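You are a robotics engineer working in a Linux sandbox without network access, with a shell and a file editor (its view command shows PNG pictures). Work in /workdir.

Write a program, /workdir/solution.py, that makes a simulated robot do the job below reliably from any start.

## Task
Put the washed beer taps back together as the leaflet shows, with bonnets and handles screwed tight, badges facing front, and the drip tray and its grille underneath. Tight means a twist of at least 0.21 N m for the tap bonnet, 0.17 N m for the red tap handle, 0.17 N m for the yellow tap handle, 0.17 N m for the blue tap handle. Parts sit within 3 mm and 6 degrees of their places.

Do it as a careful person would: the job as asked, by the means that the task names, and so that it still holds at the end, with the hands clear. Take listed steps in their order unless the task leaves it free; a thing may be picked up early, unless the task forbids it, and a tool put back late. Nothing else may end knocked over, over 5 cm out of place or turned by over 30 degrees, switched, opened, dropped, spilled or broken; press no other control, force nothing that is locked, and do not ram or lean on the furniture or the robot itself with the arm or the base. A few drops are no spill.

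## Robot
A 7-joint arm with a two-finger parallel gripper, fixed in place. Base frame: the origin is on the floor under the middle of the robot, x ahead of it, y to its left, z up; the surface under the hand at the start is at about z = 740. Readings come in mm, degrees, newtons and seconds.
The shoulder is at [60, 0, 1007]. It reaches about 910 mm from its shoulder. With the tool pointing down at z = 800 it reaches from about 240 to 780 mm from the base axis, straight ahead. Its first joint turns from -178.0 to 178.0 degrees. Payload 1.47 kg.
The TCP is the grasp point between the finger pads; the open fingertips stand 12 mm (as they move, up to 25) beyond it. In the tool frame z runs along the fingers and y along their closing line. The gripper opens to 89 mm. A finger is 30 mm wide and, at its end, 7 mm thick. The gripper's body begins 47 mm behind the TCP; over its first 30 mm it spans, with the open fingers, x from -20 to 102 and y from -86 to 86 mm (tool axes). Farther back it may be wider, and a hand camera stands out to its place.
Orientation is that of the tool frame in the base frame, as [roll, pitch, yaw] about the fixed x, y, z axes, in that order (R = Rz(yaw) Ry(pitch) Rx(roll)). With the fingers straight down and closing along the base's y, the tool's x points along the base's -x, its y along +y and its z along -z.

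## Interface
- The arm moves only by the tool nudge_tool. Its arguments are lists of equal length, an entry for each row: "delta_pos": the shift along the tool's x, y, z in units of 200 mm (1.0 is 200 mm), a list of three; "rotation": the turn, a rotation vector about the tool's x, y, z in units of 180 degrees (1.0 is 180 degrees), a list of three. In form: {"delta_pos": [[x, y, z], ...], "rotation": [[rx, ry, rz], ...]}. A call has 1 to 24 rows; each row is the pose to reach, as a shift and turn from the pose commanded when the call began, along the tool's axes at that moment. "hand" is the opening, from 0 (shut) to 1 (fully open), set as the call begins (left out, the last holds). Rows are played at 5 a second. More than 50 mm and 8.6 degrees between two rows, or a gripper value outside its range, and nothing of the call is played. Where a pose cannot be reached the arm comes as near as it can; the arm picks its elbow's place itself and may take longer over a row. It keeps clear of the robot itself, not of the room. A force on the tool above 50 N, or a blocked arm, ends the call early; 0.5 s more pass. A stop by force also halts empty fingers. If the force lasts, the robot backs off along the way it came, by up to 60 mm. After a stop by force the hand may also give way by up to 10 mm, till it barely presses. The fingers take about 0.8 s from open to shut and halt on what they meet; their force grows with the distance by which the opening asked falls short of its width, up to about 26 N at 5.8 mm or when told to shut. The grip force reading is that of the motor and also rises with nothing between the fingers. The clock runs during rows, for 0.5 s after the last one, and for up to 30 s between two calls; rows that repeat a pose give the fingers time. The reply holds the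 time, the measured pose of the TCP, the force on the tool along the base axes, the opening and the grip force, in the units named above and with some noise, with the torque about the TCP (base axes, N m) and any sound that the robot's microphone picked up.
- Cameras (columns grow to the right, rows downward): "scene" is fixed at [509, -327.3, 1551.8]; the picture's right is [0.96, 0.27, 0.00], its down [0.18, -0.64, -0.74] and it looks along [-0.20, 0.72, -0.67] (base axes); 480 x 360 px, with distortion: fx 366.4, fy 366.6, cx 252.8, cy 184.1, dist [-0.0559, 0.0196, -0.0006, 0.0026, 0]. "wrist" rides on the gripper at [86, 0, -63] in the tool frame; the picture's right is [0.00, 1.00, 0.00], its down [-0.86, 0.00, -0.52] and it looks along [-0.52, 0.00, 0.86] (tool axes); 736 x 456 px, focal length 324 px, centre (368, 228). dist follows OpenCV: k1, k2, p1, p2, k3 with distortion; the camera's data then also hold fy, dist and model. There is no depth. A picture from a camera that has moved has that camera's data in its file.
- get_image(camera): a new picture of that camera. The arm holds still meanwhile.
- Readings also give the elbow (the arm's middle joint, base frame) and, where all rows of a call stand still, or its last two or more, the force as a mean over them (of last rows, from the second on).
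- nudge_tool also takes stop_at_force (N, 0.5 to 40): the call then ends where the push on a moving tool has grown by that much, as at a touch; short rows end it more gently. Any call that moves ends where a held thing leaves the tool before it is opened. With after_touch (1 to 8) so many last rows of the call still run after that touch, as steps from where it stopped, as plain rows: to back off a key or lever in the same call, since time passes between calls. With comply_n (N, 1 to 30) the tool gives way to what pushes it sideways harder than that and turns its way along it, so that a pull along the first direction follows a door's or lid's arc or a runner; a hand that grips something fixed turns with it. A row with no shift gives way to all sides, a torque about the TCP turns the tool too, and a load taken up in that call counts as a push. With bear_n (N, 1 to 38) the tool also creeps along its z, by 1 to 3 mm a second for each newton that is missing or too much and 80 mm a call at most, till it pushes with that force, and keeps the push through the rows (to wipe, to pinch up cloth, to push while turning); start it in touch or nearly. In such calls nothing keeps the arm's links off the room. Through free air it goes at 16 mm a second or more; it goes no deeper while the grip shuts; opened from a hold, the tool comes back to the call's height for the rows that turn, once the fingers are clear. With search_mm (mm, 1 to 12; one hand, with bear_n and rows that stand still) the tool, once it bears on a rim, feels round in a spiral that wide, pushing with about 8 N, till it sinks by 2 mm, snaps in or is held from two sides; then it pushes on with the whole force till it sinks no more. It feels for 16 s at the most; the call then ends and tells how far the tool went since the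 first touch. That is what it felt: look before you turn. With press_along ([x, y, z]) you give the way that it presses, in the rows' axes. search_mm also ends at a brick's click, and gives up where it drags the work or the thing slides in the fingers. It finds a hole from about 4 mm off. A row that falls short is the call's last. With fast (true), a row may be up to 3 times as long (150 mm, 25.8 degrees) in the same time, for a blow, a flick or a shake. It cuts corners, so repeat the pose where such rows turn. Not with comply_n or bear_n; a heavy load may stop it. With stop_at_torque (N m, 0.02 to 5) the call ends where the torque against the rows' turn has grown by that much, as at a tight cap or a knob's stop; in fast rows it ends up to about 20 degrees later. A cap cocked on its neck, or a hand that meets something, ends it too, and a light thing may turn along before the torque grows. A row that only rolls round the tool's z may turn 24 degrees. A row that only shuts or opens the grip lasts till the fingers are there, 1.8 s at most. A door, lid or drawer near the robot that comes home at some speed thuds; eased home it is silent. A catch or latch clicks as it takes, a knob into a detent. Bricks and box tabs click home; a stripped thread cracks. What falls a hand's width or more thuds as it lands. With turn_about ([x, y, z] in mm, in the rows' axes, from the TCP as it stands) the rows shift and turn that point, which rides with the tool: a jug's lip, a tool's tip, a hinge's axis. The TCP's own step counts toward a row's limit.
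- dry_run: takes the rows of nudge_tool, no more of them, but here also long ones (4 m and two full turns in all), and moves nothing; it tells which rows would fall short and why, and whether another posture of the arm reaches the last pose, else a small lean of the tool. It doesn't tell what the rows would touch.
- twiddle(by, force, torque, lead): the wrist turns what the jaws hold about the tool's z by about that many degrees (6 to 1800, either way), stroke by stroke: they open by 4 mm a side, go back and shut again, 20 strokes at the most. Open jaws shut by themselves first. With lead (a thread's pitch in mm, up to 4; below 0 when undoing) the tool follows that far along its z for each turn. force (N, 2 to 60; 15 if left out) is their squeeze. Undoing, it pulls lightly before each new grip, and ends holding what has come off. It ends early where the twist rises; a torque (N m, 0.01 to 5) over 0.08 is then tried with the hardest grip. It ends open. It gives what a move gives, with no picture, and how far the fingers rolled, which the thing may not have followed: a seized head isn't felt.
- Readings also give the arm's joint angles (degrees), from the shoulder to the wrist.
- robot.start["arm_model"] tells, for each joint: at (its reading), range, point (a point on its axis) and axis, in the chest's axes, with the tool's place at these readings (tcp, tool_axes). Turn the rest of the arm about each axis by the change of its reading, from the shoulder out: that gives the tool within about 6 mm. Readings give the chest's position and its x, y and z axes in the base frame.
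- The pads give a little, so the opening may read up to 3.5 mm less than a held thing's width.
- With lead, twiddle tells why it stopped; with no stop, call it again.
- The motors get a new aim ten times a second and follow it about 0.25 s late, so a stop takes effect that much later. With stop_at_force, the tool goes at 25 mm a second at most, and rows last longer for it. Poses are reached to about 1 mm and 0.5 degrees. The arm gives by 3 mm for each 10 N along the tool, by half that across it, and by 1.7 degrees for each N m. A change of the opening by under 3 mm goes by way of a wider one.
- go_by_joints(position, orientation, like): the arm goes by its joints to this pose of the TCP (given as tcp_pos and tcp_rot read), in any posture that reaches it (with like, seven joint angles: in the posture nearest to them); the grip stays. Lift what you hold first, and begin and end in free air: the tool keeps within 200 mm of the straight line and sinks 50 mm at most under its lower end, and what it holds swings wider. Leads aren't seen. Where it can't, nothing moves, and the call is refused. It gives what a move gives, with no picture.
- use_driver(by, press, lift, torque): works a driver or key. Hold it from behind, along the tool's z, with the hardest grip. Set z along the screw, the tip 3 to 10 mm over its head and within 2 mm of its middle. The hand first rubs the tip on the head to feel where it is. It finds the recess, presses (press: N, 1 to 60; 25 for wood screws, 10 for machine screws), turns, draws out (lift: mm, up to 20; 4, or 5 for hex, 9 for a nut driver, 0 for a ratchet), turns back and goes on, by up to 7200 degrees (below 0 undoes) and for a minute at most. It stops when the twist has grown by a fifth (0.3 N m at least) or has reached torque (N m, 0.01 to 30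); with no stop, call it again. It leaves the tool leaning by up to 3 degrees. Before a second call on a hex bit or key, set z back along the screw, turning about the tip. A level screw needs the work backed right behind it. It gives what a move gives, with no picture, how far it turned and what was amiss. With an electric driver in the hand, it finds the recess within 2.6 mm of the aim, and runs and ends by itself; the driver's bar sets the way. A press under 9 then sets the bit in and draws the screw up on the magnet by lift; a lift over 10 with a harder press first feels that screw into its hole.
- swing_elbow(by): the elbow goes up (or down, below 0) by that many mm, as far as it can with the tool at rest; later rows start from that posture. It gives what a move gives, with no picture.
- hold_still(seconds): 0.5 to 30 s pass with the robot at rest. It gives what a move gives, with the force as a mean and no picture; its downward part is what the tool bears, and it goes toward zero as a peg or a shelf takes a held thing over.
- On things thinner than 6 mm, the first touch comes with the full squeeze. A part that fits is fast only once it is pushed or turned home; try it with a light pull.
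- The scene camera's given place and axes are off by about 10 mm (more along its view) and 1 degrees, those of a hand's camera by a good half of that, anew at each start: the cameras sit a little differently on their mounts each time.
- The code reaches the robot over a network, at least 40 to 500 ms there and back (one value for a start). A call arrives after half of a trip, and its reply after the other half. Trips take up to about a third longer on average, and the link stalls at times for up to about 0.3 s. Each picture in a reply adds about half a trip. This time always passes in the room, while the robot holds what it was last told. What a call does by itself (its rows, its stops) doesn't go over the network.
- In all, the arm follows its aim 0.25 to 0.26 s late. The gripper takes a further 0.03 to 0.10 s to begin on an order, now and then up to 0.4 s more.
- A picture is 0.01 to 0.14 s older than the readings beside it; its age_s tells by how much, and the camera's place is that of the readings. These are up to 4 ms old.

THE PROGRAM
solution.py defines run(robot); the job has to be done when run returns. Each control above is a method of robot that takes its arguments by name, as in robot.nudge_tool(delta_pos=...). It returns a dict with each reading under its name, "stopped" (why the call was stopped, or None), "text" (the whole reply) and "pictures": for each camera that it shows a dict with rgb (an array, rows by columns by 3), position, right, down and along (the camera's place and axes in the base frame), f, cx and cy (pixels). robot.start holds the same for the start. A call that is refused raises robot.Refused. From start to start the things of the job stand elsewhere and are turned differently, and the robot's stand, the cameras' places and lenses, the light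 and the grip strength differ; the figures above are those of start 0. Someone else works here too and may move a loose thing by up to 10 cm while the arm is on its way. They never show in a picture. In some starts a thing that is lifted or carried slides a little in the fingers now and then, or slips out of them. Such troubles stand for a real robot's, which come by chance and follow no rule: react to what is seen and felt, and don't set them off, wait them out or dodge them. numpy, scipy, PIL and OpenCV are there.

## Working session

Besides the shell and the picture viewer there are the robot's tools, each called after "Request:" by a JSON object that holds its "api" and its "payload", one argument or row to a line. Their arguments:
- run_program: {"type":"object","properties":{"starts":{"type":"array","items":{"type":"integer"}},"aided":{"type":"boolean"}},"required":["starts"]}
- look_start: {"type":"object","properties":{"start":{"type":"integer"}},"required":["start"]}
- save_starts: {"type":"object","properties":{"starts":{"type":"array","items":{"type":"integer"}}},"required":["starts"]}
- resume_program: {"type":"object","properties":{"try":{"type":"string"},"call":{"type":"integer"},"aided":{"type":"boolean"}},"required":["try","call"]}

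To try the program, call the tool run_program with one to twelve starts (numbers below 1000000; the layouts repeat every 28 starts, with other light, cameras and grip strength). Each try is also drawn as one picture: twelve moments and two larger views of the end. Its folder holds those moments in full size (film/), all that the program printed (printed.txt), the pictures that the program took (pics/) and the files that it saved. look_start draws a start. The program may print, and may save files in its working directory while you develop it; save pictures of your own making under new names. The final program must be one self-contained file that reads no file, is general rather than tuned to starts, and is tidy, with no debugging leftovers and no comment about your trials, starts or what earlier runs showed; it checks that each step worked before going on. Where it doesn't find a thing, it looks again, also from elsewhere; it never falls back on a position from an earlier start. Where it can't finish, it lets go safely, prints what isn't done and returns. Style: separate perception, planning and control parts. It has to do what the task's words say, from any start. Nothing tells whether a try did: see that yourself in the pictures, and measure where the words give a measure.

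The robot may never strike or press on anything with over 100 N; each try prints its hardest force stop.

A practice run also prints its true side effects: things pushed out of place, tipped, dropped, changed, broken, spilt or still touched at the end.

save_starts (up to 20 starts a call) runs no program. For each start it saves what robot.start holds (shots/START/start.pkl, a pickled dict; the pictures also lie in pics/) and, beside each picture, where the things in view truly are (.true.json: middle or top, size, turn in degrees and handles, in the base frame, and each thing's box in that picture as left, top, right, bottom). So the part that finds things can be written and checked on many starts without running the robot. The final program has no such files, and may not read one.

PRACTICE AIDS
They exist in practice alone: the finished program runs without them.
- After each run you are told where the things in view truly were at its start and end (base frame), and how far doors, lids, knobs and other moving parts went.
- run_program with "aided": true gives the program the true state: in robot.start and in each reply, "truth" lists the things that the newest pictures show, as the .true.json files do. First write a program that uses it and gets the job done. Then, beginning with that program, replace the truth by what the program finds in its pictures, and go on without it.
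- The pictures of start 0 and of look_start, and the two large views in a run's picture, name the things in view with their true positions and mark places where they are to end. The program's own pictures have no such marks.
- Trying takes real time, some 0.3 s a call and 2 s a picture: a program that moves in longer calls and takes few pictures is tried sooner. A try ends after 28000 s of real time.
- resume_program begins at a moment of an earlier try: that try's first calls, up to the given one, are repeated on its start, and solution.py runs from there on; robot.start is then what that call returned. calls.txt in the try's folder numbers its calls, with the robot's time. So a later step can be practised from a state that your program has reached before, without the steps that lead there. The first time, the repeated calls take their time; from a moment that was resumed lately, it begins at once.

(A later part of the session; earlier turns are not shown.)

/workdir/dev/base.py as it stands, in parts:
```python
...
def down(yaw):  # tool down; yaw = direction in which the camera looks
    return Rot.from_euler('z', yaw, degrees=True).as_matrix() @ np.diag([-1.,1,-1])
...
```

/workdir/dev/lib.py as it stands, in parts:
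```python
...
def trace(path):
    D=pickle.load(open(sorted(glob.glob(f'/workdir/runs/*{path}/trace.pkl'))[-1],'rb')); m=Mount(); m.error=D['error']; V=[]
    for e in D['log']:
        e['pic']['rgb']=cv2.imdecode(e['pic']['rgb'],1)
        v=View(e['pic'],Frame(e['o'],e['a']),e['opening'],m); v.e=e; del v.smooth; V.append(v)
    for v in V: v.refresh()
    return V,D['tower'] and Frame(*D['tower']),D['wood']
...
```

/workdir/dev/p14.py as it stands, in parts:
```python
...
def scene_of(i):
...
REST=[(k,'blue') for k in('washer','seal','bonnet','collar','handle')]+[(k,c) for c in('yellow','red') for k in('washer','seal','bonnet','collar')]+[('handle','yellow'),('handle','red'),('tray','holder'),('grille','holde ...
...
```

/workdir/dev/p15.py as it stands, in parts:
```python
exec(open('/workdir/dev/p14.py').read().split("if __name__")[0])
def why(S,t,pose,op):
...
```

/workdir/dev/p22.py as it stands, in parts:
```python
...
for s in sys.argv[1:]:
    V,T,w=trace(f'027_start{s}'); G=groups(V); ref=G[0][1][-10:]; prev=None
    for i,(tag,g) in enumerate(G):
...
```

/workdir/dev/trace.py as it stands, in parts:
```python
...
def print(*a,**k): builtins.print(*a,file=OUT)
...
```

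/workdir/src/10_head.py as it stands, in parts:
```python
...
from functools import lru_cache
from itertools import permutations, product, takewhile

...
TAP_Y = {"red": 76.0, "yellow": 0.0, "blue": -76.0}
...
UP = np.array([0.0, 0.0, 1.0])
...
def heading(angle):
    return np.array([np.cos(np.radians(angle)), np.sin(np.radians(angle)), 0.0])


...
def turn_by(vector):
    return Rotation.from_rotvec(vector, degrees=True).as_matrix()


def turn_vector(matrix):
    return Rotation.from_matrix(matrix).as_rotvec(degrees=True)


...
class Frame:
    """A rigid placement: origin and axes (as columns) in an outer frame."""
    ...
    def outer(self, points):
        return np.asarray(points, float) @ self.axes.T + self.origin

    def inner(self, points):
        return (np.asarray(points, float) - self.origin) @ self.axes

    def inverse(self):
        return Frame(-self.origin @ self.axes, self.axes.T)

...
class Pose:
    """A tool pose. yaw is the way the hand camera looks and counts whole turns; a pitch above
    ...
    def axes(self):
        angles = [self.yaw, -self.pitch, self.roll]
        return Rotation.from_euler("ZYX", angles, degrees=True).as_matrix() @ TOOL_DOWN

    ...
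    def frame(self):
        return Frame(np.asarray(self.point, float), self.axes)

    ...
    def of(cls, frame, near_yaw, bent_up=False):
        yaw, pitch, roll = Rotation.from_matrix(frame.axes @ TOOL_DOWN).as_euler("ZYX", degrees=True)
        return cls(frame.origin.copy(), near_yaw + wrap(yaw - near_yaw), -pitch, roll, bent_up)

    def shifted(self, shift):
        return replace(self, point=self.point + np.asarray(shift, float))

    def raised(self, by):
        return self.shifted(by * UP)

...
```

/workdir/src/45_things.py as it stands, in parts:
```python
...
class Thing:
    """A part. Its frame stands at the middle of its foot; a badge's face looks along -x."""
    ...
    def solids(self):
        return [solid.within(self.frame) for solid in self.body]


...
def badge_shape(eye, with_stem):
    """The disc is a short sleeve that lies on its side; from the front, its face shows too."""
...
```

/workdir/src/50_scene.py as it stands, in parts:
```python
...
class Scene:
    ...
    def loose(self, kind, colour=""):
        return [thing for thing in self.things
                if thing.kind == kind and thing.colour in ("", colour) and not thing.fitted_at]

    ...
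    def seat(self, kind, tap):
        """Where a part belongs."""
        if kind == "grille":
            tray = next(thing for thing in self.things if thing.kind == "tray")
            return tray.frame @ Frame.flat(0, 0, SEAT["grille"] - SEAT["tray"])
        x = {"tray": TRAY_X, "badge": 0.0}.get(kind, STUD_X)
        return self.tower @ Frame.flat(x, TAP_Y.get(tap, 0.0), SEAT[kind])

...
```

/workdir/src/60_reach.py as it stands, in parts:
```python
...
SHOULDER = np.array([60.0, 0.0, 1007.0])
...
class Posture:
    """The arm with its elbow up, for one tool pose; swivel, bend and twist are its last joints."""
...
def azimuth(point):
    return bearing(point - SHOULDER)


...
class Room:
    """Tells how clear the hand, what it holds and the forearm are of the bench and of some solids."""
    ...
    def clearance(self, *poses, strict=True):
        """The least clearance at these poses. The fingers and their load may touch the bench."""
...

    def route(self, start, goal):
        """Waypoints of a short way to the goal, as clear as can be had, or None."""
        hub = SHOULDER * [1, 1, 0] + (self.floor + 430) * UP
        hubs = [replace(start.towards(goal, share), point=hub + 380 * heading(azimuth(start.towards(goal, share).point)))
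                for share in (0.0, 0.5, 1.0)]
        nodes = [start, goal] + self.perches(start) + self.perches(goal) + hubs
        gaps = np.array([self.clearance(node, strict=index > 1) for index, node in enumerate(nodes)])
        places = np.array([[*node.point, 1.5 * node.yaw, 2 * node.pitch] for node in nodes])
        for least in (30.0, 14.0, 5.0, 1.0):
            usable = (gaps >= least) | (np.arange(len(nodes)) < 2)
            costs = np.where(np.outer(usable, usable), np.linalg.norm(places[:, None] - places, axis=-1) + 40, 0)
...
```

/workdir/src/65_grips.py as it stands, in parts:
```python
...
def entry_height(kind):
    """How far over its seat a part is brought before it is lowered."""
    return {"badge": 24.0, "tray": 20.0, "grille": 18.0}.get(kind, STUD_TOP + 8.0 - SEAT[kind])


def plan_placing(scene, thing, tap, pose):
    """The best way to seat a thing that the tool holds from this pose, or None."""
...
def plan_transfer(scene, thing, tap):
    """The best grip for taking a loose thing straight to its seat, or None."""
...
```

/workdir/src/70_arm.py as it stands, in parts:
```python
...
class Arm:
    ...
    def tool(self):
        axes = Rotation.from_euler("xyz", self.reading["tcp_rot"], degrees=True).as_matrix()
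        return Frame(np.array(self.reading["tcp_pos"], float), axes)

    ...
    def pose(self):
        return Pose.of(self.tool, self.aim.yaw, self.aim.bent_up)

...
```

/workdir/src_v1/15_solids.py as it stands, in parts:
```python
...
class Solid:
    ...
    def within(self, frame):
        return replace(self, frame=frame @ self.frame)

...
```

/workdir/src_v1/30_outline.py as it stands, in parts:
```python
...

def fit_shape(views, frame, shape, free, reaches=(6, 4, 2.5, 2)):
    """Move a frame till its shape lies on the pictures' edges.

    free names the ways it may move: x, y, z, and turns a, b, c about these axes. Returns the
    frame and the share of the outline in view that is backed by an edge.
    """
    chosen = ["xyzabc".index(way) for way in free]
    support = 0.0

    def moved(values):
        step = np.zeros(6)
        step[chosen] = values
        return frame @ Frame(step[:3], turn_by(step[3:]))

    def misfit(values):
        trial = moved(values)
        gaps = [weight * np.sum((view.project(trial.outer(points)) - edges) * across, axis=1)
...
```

View /workdir/v/a.png

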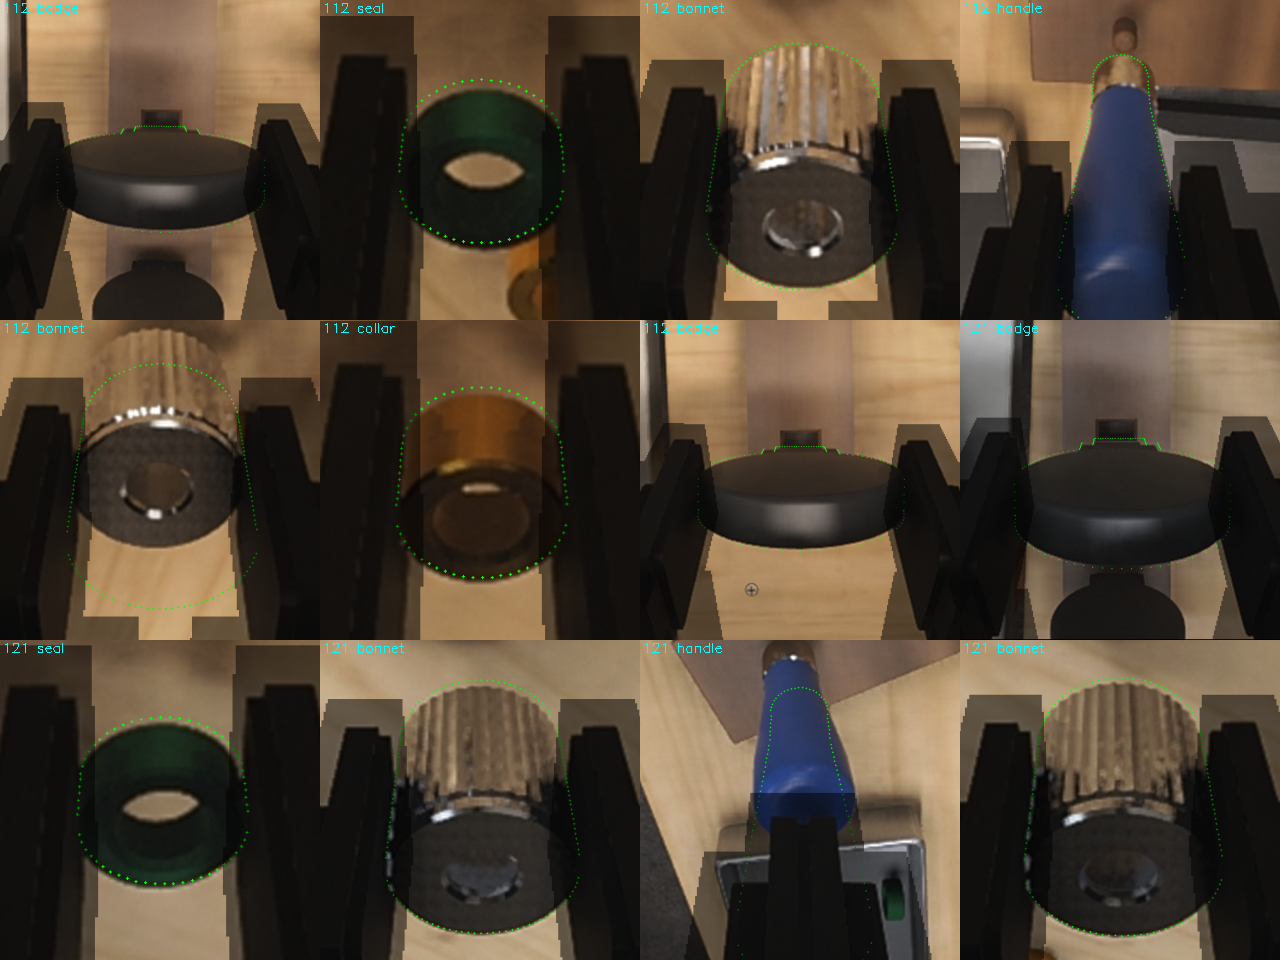

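```bash
cd /workdir; python3 - <<'E'
p='src/30_outline.py'; s=open(p).read()
s=s.replace('''def fit_shape(views, frame, shape, free, reaches=(6, 4, 2.5, 2)):
    """Move a frame till its shape lies on the pictures' edges.

    free names the ways it may move: x, y, z, and turns a, b, c about these axes. Returns the
    frame and the share of the outline in view that is backed by an edge.
    """
    chosen = ["xyzabc".index(way) for way in free]
    support = 0.0
''','''def fit_shape(views, frame, shape, free, reaches=(6, 4, 2.5, 2), pivot=None):
    """Move a frame till its shape lies on the pictures' edges.

    free names the ways it may move: along the x, y and z of the pivot (or of the frame itself),
    and turns a, b, c about these axes. Returns the frame and the share of the outline in view
    that is backed by an edge.
    """
    chosen = ["xyzabc".index(way) for way in free]
    lever, support = frame.inverse() @ (pivot or frame), 0.0
''').replace("return frame @ Frame(step[:3], turn_by(step[3:]))","return frame @ lever @ Frame(step[:3], turn_by(step[3:])) @ lever.inverse()")
open(p,'w').write(s)
E
cat > dev/p23.py <<'E'
import sys; sys.path.insert(0,'dev')
from lib import *
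for s in (112,115,118,121,124,127,133,136):
    V,T,w=trace(f'027_start{s}')
    for v in V:
        if v.e['tag']=='held' and v.e['held']:
            kind,o,a=v.e['held']; th=Thing(kind,v.tool@Frame(o,a))
            shape=(lambda e:badge_shape(e,True)) if kind=='badge' else th.shape
            out=[]
            for free in ('xz','xzb'):
                fits=[]
                for d in (0,3,6,9,12):
                    f=Frame(th.frame.origin-d*UP,th.frame.axes)
                    fits.append(fit_shape([v],f,shape,free,(6,4,2),Frame(v.tool.outer([0,0,10]),v.tool.axes)))
                f,sup=max(fits,key=lambda x:x[1])
                d=(replace(th,frame=f).middle-th.middle)@v.tool.axes; r=turn_vector(f.axes@th.frame.axes.T)@v.tool.axes
                out.append(f"x{d[0]:5.1f} z{d[2]:5.1f} b{r[1]:5.1f} s{sup:.2f}")
            ts=[t for t in v.e['truth'] if kind in t['name'] and np.linalg.norm(t['centre']-th.middle)<25]
            print(s,kind[:6].ljust(6),f"p{Pose.of(v.tool,0).pitch:3.0f}",' | '.join(out),[(((t['centre']-th.middle)@v.tool.axes).round(1)[[0,2]].tolist(),t['tilt']) for t in ts] or '')
E
python3 dev/p23.py | sort -k2,2 -s
```

```text
112 badge  p-30 x -3.1 z  2.9 b  0.0 s0.61 | x -0.0 z -0.1 b -1.0 s0.72 [([0.5, 0.0], 1)]
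112 badge  p-30 x -1.9 z  1.9 b  0.0 s0.55 | x -0.2 z  0.2 b -0.6 s0.64 [([0.6, -0.0], 0)]
115 badge  p-30 x -3.5 z  2.6 b  0.0 s0.81 | x -2.8 z  1.9 b -0.4 s0.82 [([-0.3, 0.4], 0)]
115 badge  p-30 x -2.1 z  1.3 b  0.0 s0.43 | x -3.5 z  2.6 b  0.4 s0.45 [([-0.5, -0.6], 2)]
118 badge  p-30 x -1.6 z  1.5 b  0.0 s0.71 | x -0.2 z  0.0 b -0.8 s0.73 [([0.4, -0.6], 0)]
118 badge  p-30 x -2.3 z  1.9 b  0.0 s0.53 | x  0.1 z -0.1 b -0.7 s0.68 [([0.8, -0.2], 0)]
121 badge  p-30 x -3.9 z  2.8 b -0.0 s0.65 | x -3.3 z  2.3 b -0.3 s0.71 [([-0.4, 0.2], 1)]
121 badge  p-30 x -2.3 z  1.9 b  0.0 s0.66 | x -0.8 z  0.6 b -0.8 s0.77 [([0.4, -0.1], 0)]
124 badge  p-30 x -0.1 z  0.4 b  0.0 s0.50 | x -1.8 z  1.8 b  0.6 s0.49 [([0.5, 0.6], 1)]
124 badge  p-30 x -2.7 z  1.0 b -0.0 s0.45 | x -4.9 z  3.5 b  2.5 s0.46 [([-0.1, -0.4], 2)]
127 badge  p-30 x -2.8 z  1.3 b -0.0 s0.62 | x -3.6 z  2.0 b  0.5 s0.65 [([-0.0, -0.6], 1)]
127 badge  p-30 x -2.4 z  2.0 b  0.0 s0.49 | x -3.5 z  3.1 b  0.8 s0.63 [([-0.1, -0.6], 0)]
133 badge  p-30 x -2.7 z  2.1 b -0.0 s0.57 | x -0.6 z  0.3 b -0.7 s0.65 [([-0.1, 0.3], 0)]
133 badge  p-30 x -2.3 z  2.4 b -0.0 s0.70 | x -3.3 z  3.3 b  0.5 s0.65 [([-0.8, 0.7], 0)]
136 badge  p-30 x -3.4 z  3.0 b -0.0 s0.55 | x -2.9 z  2.6 b -0.2 s0.59 [([-0.5, -0.2], 0)]
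136 badge  p-30 x -3.3 z  3.4 b -0.0 s0.62 | x -0.9 z  1.2 b -0.6 s0.63 [([0.3, -0.2], 1)]
112 bonnet p  0 x -1.8 z  1.7 b -0.0 s0.81 | x -1.3 z  1.4 b -2.7 s0.83 [([-0.8, -0.0], 0)]
112 bonnet p -0 x -2.4 z 15.3 b  0.0 s0.51 | x -1.9 z 15.0 b -2.3 s0.55 
115 bonnet p -0 x -2.9 z  1.8 b  0.0 s0.84 | x -2.8 z  1.8 b -0.8 s0.87 
115 bonnet p -0 x -2.2 z  1.8 b  0.0 s0.90 | x -2.2 z  1.7 b -0.4 s0.90 
118 bonnet p  0 x -1.3 z  1.0 b  0.0 s0.73 | x -0.4 z  0.5 b -5.5 s0.78 
118 bonnet p -0 x -1.7 z  1.4 b  0.0 s0.94 | x -1.8 z  1.4 b  0.5 s0.91 
121 bonnet p -0 x -2.4 z  1.4 b  0.0 s0.98 | x -2.4 z  1.4 b -0.3 s0.98 
121 bonnet p -0 x -2.1 z  1.3 b -0.0 s0.95 | x -2.1 z  1.3 b -0.2 s0.95 
124 bonnet p  0 x -1.6 z  0.5 b  0.0 s0.81 | x -1.7 z  0.5 b  0.9 s0.82 [([-0.3, 0.4], 0)]
124 bonnet p  0 x  0.7 z  3.2 b -0.0 s0.28 | x  0.5 z  1.7 b 16.0 s0.28 
127 bonnet p -0 x -2.8 z  1.5 b -0.0 s0.97 | x -2.9 z  1.5 b  1.0 s0.95 
127 bonnet p  0 x -1.4 z  1.4 b -0.0 s0.74 | x -1.5 z  1.4 b  2.1 s0.73 [([0.2, -0.2], 0)]
133 bonnet p  0 x -2.0 z  1.4 b -0.0 s0.95 | x -2.0 z  1.4 b  0.1 s0.94 [([-0.4, 0.2], 0)]
133 bonnet p -0 x -1.9 z  1.6 b -0.0 s0.90 | x -1.7 z  1.6 b -1.1 s0.90 
136 bonnet p -0 x -2.1 z  1.7 b  0.0 s0.88 | x -2.0 z  1.6 b -0.6 s0.88 
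112 collar p -0 x -1.5 z  0.6 b -0.0 s1.00 | x -1.7 z  0.9 b -1.2 s1.00 [([-0.5, -0.1], 0)]
115 collar p -0 x-15.9 z 18.1 b -0.0 s0.59 | x -8.0 z 11.1 b-39.7 s0.78 [([0.1, -0.2], 0)]
118 collar p  0 x -0.7 z  0.4 b -0.0 s1.00 | x -0.1 z -0.2 b  3.0 s1.00 [([-0.1, -0.1], 0)]
118 collar p -0 x -0.9 z  1.0 b  0.0 s1.00 | x -0.8 z  0.8 b  1.0 s1.00 [([0.0, 0.3], 0)]
124 collar p  0 x -0.3 z  0.7 b -0.0 s1.00 | x -0.4 z  0.7 b -0.0 s1.00 [([0.8, -0.0], 0)]
127 collar p  0 x -1.4 z  1.5 b -0.0 s1.00 | x -1.2 z  1.2 b  1.0 s1.00 [([0.6, -0.4], 0)]
133 collar p -0 x -1.1 z  1.0 b  0.0 s0.93 | x -0.8 z  0.7 b  0.9 s0.97 [([-0.6, -0.2], 0)]
136 collar p -0 x -1.0 z  1.1 b  0.0 s1.00 | x -1.6 z  1.7 b -2.1 s1.00 [([-0.3, -0.7], 0)]
136 collar p-48 x -2.0 z  2.7 b  0.0 s0.56 | x  3.8 z -1.6 b -3.7 s0.91 [([0.8, 0.1], 1)]
112 handle p -0 x  2.9 z -6.4 b -0.0 s0.47 | x  2.4 z -3.4 b -2.0 s0.59 
115 handle p -0 x  2.4 z -1.6 b  0.0 s0.64 | x  2.3 z -1.5 b  0.1 s0.66 
118 handle p -0 x  0.3 z -1.2 b -0.0 s0.59 | x  0.7 z -1.7 b -0.7 s0.64 
121 handle p -0 x 23.7 z-42.0 b -0.0 s0.26 | x -7.2 z 50.7 b-10.7 s0.56 
124 handle p -0 x  0.5 z -0.9 b -0.0 s0.45 | x -2.7 z 11.8 b -6.1 s0.47 
127 handle p -8 x  2.5 z -1.5 b  0.0 s0.84 | x  1.8 z -0.9 b  0.5 s0.83 [([0.7, -0.1], 0)]
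133 handle p -8 x  0.6 z -0.9 b -0.0 s0.64 | x  1.7 z -2.0 b -0.8 s0.57 
136 handle p -0 x -1.5 z  0.9 b -0.0 s0.32 | x-13.7 z 32.1 b -5.4 s0.39 
112 seal   p -0 x -2.0 z  0.7 b  0.0 s1.00 | x -0.8 z -0.6 b  2.1 s1.00 [([-0.5, -0.3], 2)]
115 seal   p -0 x -2.5 z  1.0 b -0.0 s1.00 | x -3.9 z  2.4 b -2.6 s1.00 [([-0.5, -0.8], 2)]
121 seal   p -0 x -1.6 z  0.8 b  0.0 s0.97 | x -2.5 z  1.7 b -1.7 s0.97 [([-1.1, -0.0], 3)]
124 seal   p  0 x -1.3 z -0.7 b  0.0 s0.87 | x -4.0 z  1.8 b -4.6 s0.87 [([0.8, -1.4], 5)]
127 seal   p  0 x -1.9 z  0.9 b  0.0 s1.00 | x -3.0 z  2.0 b -2.0 s0.93 [([1.0, -1.4], 4)]
133 washer p -0 x -0.6 z  0.8 b -0.0 s0.83 | x  0.2 z -0.1 b  2.2 s0.72 [([-0.3, 0.4], 0)]
```

```bash
cd /workdir
cat dev/p14.py; grep -n "NOROUTE" v/plan_a.txt v/plan_b.txt | cut -c1-330; ls dev/cache | tr '\n' ' '
```

```text
exec(open('/workdir/dev/lib.py').read())
import os
def scene_of(i):
    f=f'/workdir/dev/cache/scene{i}.pkl'
    if os.path.exists(f): return pickle.load(open(f,'rb'))
    V,T,tr=cached2(i); S=Scene(T,V); S.take_stock(V)
    y=[t for t in tr if t['name']=='yellow badge'][0]
    F=Frame.flat(*y['centre'][:2],T.origin[2]+6,y['yaw']+90)
    S.things=[t for t in S.things if t.kind!='badge']+[Thing('badge',F@Frame.flat(-80*k,0,0),c) for k,c in enumerate(('yellow','red','blue'))]
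    S.clutter,S.spots=find_clutter(V,S.wood,T,S.leaflet,S.things); S.slots=[t.frame for t in S.things if t.kind=='badge']
    pickle.dump(S,open(f,'wb')); return S
REST=[(k,'blue') for k in('washer','seal','bonnet','collar','handle')]+[(k,c) for c in('yellow','red') for k in('washer','seal','bonnet','collar')]+[('handle','yellow'),('handle','red'),('tray','holder'),('grille','holder')]
if __name__=='__main__':
  for i in [int(a) for a in sys.argv[1:]] or LAY:
    S=scene_of(i); t0=time.time(); order=plan_badges(S); out=f'{i} {S.missing()} {"".join(c[0] for c in order)} '
    at=Pose(S.tower.outer((-250,0,400)),S.tower.yaw-120)
    for k,tap in [('badge',c) for c in order]+REST:
        c=[(plan_transfer(S,t,tap),t) for t in S.loose(k,tap)]
        c=[x for x in c if x[0]]
        if not c: out+=f'\n   FAIL {k} {tap} {[S.tower.inner(t.frame.origin) for t in S.loose(k,tap)]}\n'; t=S.loose(k,tap)[0]
        else:
            G,t=min(c,key=lambda x:x[0].cost); g=G.pose; sc=G.cost; pl=plan_placing(S,t,tap,g)
            if sc>4 or abs(g.roll)>1: out+=f"{k[:2]}{g.pitch:.0f}"+(f"r{g.roll:.0f}" if abs(g.roll)>1 else '')+f"/{sc:.0f}"+('*' if G.hover!=HOVER[k] else '')+('B' if pl.pose.bent_up and k!='grille' else '')+' '
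            if k!='grille':
                r=Room(S.solids(),S.floor,G.opening).route(at,g.raised(G.hover)); out+='' if r else f' NOROUTE1{k} '
            held=g.frame.inverse()@t.frame
            r=Room(S.solids(t),S.floor,WIDTH[k],[b.within(held) for b in t.body]).route(g.raised(G.hover*1.1),pl.pose.raised(entry_height(k))); out+='' if r else f' NOROUTE2{k} '
            at=pl.pose.raised(entry_height(k)+10)
            if k in SCREWED:
                t.frame=S.seat(k,tap); q=plan_strokes(S,t,tap)
                if not q or q.stroke<150 or q.pose.pitch<-1: out+=f"{k[0]}{tap[0]}({pl.stroke};{q.pose.pitch:.0f},{q.stroke}) " if q else 'NOSTROKE '
        t.frame=S.seat(k,tap); t.fitted_at=tap
    print(out,'%.0fs'%(time.time()-t0),flush=True)
v/plan_a.txt:2:23 [] rby bb(120;-8,120) hb(100;-16,100) by(50;-8,50) br(150;-8,130) co-58/9*  NOROUTE1collar  NOROUTE2collar hy(120;-16,120) hr(120;-16,120)  27s
v/plan_a.txt:5:2 [] rby bb(180;-8,130)  NOROUTE1bonnet  NOROUTE2bonnet by(140;-0,140) se-48/11*  NOROUTE1seal  NOROUTE2seal br(140;-8,130)  39s
v/plan_a.txt:7:4 [] rby bb(140;-8,140) by(140;-0,140) wa-48/7  NOROUTE1bonnet  NOROUTE2bonnet br(180;-8,130)  87s
v/plan_b.txt:1:11 [] rby bb(140;-8,140) by(140;-0,140) br(180;-8,130)  NOROUTE1collar  NOROUTE2collar hr(140;-8,140)  17s
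0.pkl 1.pkl 12.pkl 17.pkl 21.pkl 23.pkl 24.pkl 26.pkl 3.pkl 4.pkl 6.pkl 8.pkl 9.pkl s0.pkl s1.pkl s10.pkl s11.pkl s12.pkl s13.pkl s14.pkl s15.pkl s16.pkl s18.pkl s2.pkl s20.pkl s21.pkl s22.pkl s23.pkl s24.pkl s25.pkl s26.pkl s27.pkl s3.pkl s4.pkl s5.pkl s6.pkl s7.pkl s8.pkl s9.pkl scene0.pkl scene1.pkl scene10.pkl scene11.pkl scene12.pkl scene13.pkl scene14.pkl scene15.pkl scene16.pkl scene18.pkl scene2.pkl scene23.pkl scene26.pkl scene3.pkl scene4.pkl scene5.pkl scene6.pkl scene7.pkl scene8.pkl scene9.pkl 
```

```bash
cd /workdir; python3 - <<'E'
p='src/60_reach.py'; s=open(p).read()
old=s[s.index("    def route(self, start, goal):"):s.index("        hub = SHOULDER")]
s=s.replace(old,'''    def way_out(self, pose):
        """Small steps from a cramped pose to a roomy one, or None."""
        inward, across = -heading(azimuth(pose.point)), heading(azimuth(pose.point) + 90)
        least = min(2.0, self.clearance(pose, strict=False) - 1.0)

        def at(cell):
            back, side, rise, turn, lean = cell
            return replace(pose.shifted(12.0 * (back * inward + side * across + rise * UP)),
                           yaw=pose.yaw + 6.0 * turn, pitch=pose.pitch + 4.0 * lean)

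        origin, steps = (0,) * 5, np.vstack([np.eye(5, dtype=int), -np.eye(5, dtype=int)])
        paths, queue = {origin: [origin]}, [(0.0, origin)]
        while queue and len(paths) < 12000:
            _, cell = heappop(queue)
            for onward in (tuple(cell + step) for step in steps if tuple(cell + step) not in paths):
                gap = self.clearance(at(onward))
                paths[onward] = paths[cell] + [onward]
                if gap > 30.0:
                    return [at(passed) for passed in paths[onward]]
                if gap >= least:
                    heappush(queue, (0.4 * len(paths[onward]) - gap - 0.8 * onward[0], onward))
        return None

    def route(self, start, goal):
        """Waypoints of a way to the goal, or None."""
        way = self.open_route(start, goal)
        if way is None:
            ways_out = [[end] if self.clearance(end, strict=False) > 30.0 else self.way_out(end) or [end] for end in (start, goal)]
            way = self.open_route(ways_out[0][-1], ways_out[1][-1])
            way = way and ways_out[0][1:] + way + ways_out[1][-2::-1]
        return way

    def open_route(self, start, goal):
        """Waypoints of a short way over a few perches, as clear as can be had, or None."""
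''')
open(p,'w').write(s)
p='src/10_head.py'; s=open(p).read()
s=s.replace("from itertools","from heapq import heappop, heappush\nfrom itertools")
open(p,'w').write(s)
E
python3 - <<'E'
s=open('/workdir/dev/p14.py').read()
s=s.replace("r=Room(S.solids(),S.floor,G.opening).route(at,g.raised(G.hover)); out+='' if r else f' NOROUTE1{k} '","r=Room(S.solids(),S.floor,G.opening).route(at,g.raised(G.hover)); out+=(f' L{len(r)}{k}{S.tower.inner(t.middle).round()} ' if len(r)>4 else '') if r else f' NOROUTE1{k}{S.tower.inner(t.middle).round()} y{g.yaw-S.tower.yaw:.0f} p{g.pitch:.0f} '")
s=s.replace("t=S.loose(k,tap)[0]\n","t=(S.loose(k,tap)+[Thing(k,S.tower)])[0]\n")
open('/workdir/dev/p14.py','w').write(s)
E
(timeout 560 python3 dev/p14.py 2 23 > v/o1.txt 2>&1 & timeout 560 python3 dev/p14.py 4 11 > v/o2.txt 2>&1; wait); cat v/o1.txt v/o2.txt | sed -E 's/ +/ /g'
```

```text
2 [] rby bb(180;-8,130) L12bonnet[-123. -180. 15.] by(140;-0,140) se-48/11* L37seal[82. 59. 4.] br(140;-8,130) 35s
23 [] rby bb(120;-8,120) hb(100;-16,100) by(50;-8,50) L5collar[-125. -182. 6.] br(150;-8,130) co-58/9* L19collar[85. 55. 6.] hy(120;-16,120) L5handle[-179. 176. 56.] hr(120;-16,120) 39s
4 [] rby bb(140;-8,140) by(140;-0,140) wa-48/7 L11bonnet[ -79. -188. 15.] NOROUTE2bonnet br(180;-8,130) 31s
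11 [] rby bb(140;-8,140) by(140;-0,140) br(180;-8,130) L10collar[-102. -170. 6.] hr(140;-8,140) 27s
```

```bash
cd /workdir; cat > dev/p24.py <<'E'
import sys; __name__='x'
exec(open('/workdir/dev/p14.py').read())
S=scene_of(4)
for k,tap in [('badge',c) for c in TAP_Y]+REST[:9]:
    t=[t for t in S.loose(k,tap) if np.linalg.norm(S.tower.inner(t.middle)[:2]-[-79,-188])>5][0]; t.frame=S.seat(k,tap); t.fitted_at=tap
t=S.loose('bonnet')[0]; G=plan_transfer(S,t,'red'); g=G.pose; print(S.tower.inner(t.middle),G,g.yaw-S.tower.yaw,Posture.of(g))
R=Room(S.solids(t),S.floor,30,[b.within(g.frame.inverse()@t.frame) for b in t.body])
print([round(R.clearance(g.raised(h))) for h in range(0,400,30)],[round(Posture.of(g.raised(h)).stretch) for h in range(0,400,30)])
pl=plan_placing(S,t,'red',g); print(pl,R.clearance(pl.pose.raised(entry_height('bonnet'))))
for e in (g.raised(37),pl.pose.raised(entry_height('bonnet'))):
    w=R.way_out(e); print(w and (len(w),S.tower.inner(w[-1].point),w[-1].yaw,w[-1].pitch))
E
python3 dev/p24.py
```

```text
[ -79.36 -188.15   15.  ] Grip(pose=Pose(point=array([545.84, -23.42, 776.35]), yaw=-110.00000000000003, pitch=0, roll=0.0, bent_up=False), opening=42.0, hover=34.0, cost=np.float64(1.0242122579496604)) -109.96844975965338 Posture(neck=array([ 545.84,  -23.42, 1023.15]), wrist=array([ 469.93,  -19.76, 1023.15]), forearm=array([ 0.56, -0.03, -0.83]), stretch=np.float64(410.7195396368424), swivel=0.0, bend=np.float64(34.33978784734308), twist=-72.7594214896734)
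[30, 13, -3, 0, 4, 6, 6, 6, 17, 40, 40, 40, 40, 40] [411, 413, 417, 424, 432, 443, 455, 469, 484, 500, 518, 537, 557, 577]
Placing(pose=Pose(point=array([553.34, 240.73, 977.35]), yaw=np.float64(-63.98950920061674), pitch=np.float64(-0.0), roll=np.float64(0.0), bent_up=False), score=np.float64(5.053650856018066), stroke=180) 8.0
(5, array([ -91.34, -187.58,   37.67]), np.float64(-110.00000000000003), np.float64(0.0))
(3, array([-72.  ,  76.  , 326.67]), np.float64(-63.98950920061674), np.float64(0.0))
```

```bash
cd /workdir && wc -l src/*.py dev/*.py && cat build.sh
```

```text
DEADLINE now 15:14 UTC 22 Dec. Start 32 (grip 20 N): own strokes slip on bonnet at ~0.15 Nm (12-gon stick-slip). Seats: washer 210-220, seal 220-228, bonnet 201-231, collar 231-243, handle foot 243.
Rings that snag at stud top drop home on release. Red handle on blue stud did not engage a thread.
resume_program diverges when force stops were involved (relative rows) - avoid.
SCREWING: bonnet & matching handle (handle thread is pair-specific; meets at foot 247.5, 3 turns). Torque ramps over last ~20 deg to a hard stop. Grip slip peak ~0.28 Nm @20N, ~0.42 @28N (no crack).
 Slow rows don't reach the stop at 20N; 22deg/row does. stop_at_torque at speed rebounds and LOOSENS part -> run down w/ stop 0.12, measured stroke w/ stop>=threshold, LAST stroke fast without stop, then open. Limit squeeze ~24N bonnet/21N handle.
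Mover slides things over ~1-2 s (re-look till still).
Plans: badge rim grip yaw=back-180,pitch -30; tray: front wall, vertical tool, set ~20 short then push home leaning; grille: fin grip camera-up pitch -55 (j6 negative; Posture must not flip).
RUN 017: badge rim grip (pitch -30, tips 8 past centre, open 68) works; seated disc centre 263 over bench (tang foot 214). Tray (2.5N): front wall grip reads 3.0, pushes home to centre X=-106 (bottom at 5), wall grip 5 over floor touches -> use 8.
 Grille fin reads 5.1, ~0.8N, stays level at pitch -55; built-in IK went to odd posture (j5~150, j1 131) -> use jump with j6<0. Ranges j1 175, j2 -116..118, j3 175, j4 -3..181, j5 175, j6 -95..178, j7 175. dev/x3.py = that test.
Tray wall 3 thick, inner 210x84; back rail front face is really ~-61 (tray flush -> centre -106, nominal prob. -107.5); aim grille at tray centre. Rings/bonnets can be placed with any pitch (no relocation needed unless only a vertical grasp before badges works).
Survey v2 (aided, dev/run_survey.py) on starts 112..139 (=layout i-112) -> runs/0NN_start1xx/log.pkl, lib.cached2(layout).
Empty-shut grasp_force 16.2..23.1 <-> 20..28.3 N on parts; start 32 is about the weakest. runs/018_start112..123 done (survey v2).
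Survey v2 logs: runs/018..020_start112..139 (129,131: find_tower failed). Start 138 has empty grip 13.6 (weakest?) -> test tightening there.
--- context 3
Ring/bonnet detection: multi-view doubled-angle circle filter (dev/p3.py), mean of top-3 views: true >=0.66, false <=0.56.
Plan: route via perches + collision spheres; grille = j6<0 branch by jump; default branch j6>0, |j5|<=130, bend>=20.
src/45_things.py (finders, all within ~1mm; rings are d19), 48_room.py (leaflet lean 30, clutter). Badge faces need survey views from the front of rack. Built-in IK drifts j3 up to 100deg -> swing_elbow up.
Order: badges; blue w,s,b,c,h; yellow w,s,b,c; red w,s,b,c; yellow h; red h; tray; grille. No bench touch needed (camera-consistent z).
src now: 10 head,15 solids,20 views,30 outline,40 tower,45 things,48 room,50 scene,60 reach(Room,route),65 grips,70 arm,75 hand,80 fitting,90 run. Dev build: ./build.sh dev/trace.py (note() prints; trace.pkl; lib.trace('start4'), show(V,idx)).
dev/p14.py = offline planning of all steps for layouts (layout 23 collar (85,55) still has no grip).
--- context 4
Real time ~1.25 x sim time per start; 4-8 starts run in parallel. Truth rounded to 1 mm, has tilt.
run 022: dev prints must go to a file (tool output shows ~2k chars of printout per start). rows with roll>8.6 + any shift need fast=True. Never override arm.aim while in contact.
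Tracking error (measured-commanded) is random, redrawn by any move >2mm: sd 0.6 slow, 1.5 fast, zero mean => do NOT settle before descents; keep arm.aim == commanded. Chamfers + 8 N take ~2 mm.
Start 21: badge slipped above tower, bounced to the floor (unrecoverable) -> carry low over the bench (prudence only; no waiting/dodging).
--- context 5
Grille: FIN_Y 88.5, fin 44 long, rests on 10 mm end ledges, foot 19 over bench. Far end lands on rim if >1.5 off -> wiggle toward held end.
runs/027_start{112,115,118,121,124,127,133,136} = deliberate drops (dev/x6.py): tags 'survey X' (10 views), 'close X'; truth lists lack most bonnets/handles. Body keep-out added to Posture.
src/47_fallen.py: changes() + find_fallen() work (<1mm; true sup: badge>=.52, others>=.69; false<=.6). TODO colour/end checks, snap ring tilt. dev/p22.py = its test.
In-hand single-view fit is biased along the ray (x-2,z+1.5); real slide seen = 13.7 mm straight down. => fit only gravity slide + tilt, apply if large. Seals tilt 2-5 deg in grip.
   154 src/10_head.py
    58 src/15_solids.py
   176 src/20_views.py
   180 src/30_outline.py
    84 src/40_tower.py
   205 src/45_things.py
    59 src/47_fallen.py
    68 src/48_room.py
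   102 src/50_scene.py
   194 src/60_reach.py
   264 src/65_grips.py
   127 src/70_arm.py
   171 src/75_hand.py
   139 src/80_fitting.py
    40 src/90_run.py
    33 dev/base.py
    42 dev/cal.py
    25 dev/cam.py
    18 dev/common.py
    28 dev/geo.py
    90 dev/lib.py
     4 dev/p1.py
    10 dev/p10.py
     8 dev/p11.py
    23 dev/p12.py
    15 dev/p13.py
    33 dev/p14.py
    21 dev/p15.py
    13 dev/p2.py
    37 dev/p20.py
    13 dev/p21.py
    35 dev/p22.py
    19 dev/p23.py
    11 dev/p24.py
    35 dev/p3.py
    19 dev/p4.py
    27 dev/p5.py
     4 dev/p6.py
    21 dev/p7.py
    14 dev/p8.py
    12 dev/p9.py
     6 dev/q1.py
     3 dev/q2.py
    12 dev/q3.py
    18 dev/run_survey.py
     6 dev/short.py
    13 dev/t1.py
    11 dev/t10.py
     4 dev/t11.py
    25 dev/t12.py
     7 dev/t13.py
    12 dev/t2.py
    13 dev/t3.py
     7 dev/t4.py
     9 dev/t5.py
     8 dev/t6.py
     8 dev/t7.py
    29 dev/t8.py
    10 dev/t9.py
    55 dev/trace.py
    58 dev/x1.py
    19 dev/x2.py
    43 dev/x3.py
    19 dev/x4.py
    19 dev/x5.py
    30 dev/x6.py
  3075 total
#!/bin/bash
# ./build.sh            -> the real program;  ./build.sh dev/x.py -> with a dev tail
cd /workdir; cat src/*.py $@ > solution.py; python3 -m py_compile solution.py && wc -l solution.py
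```

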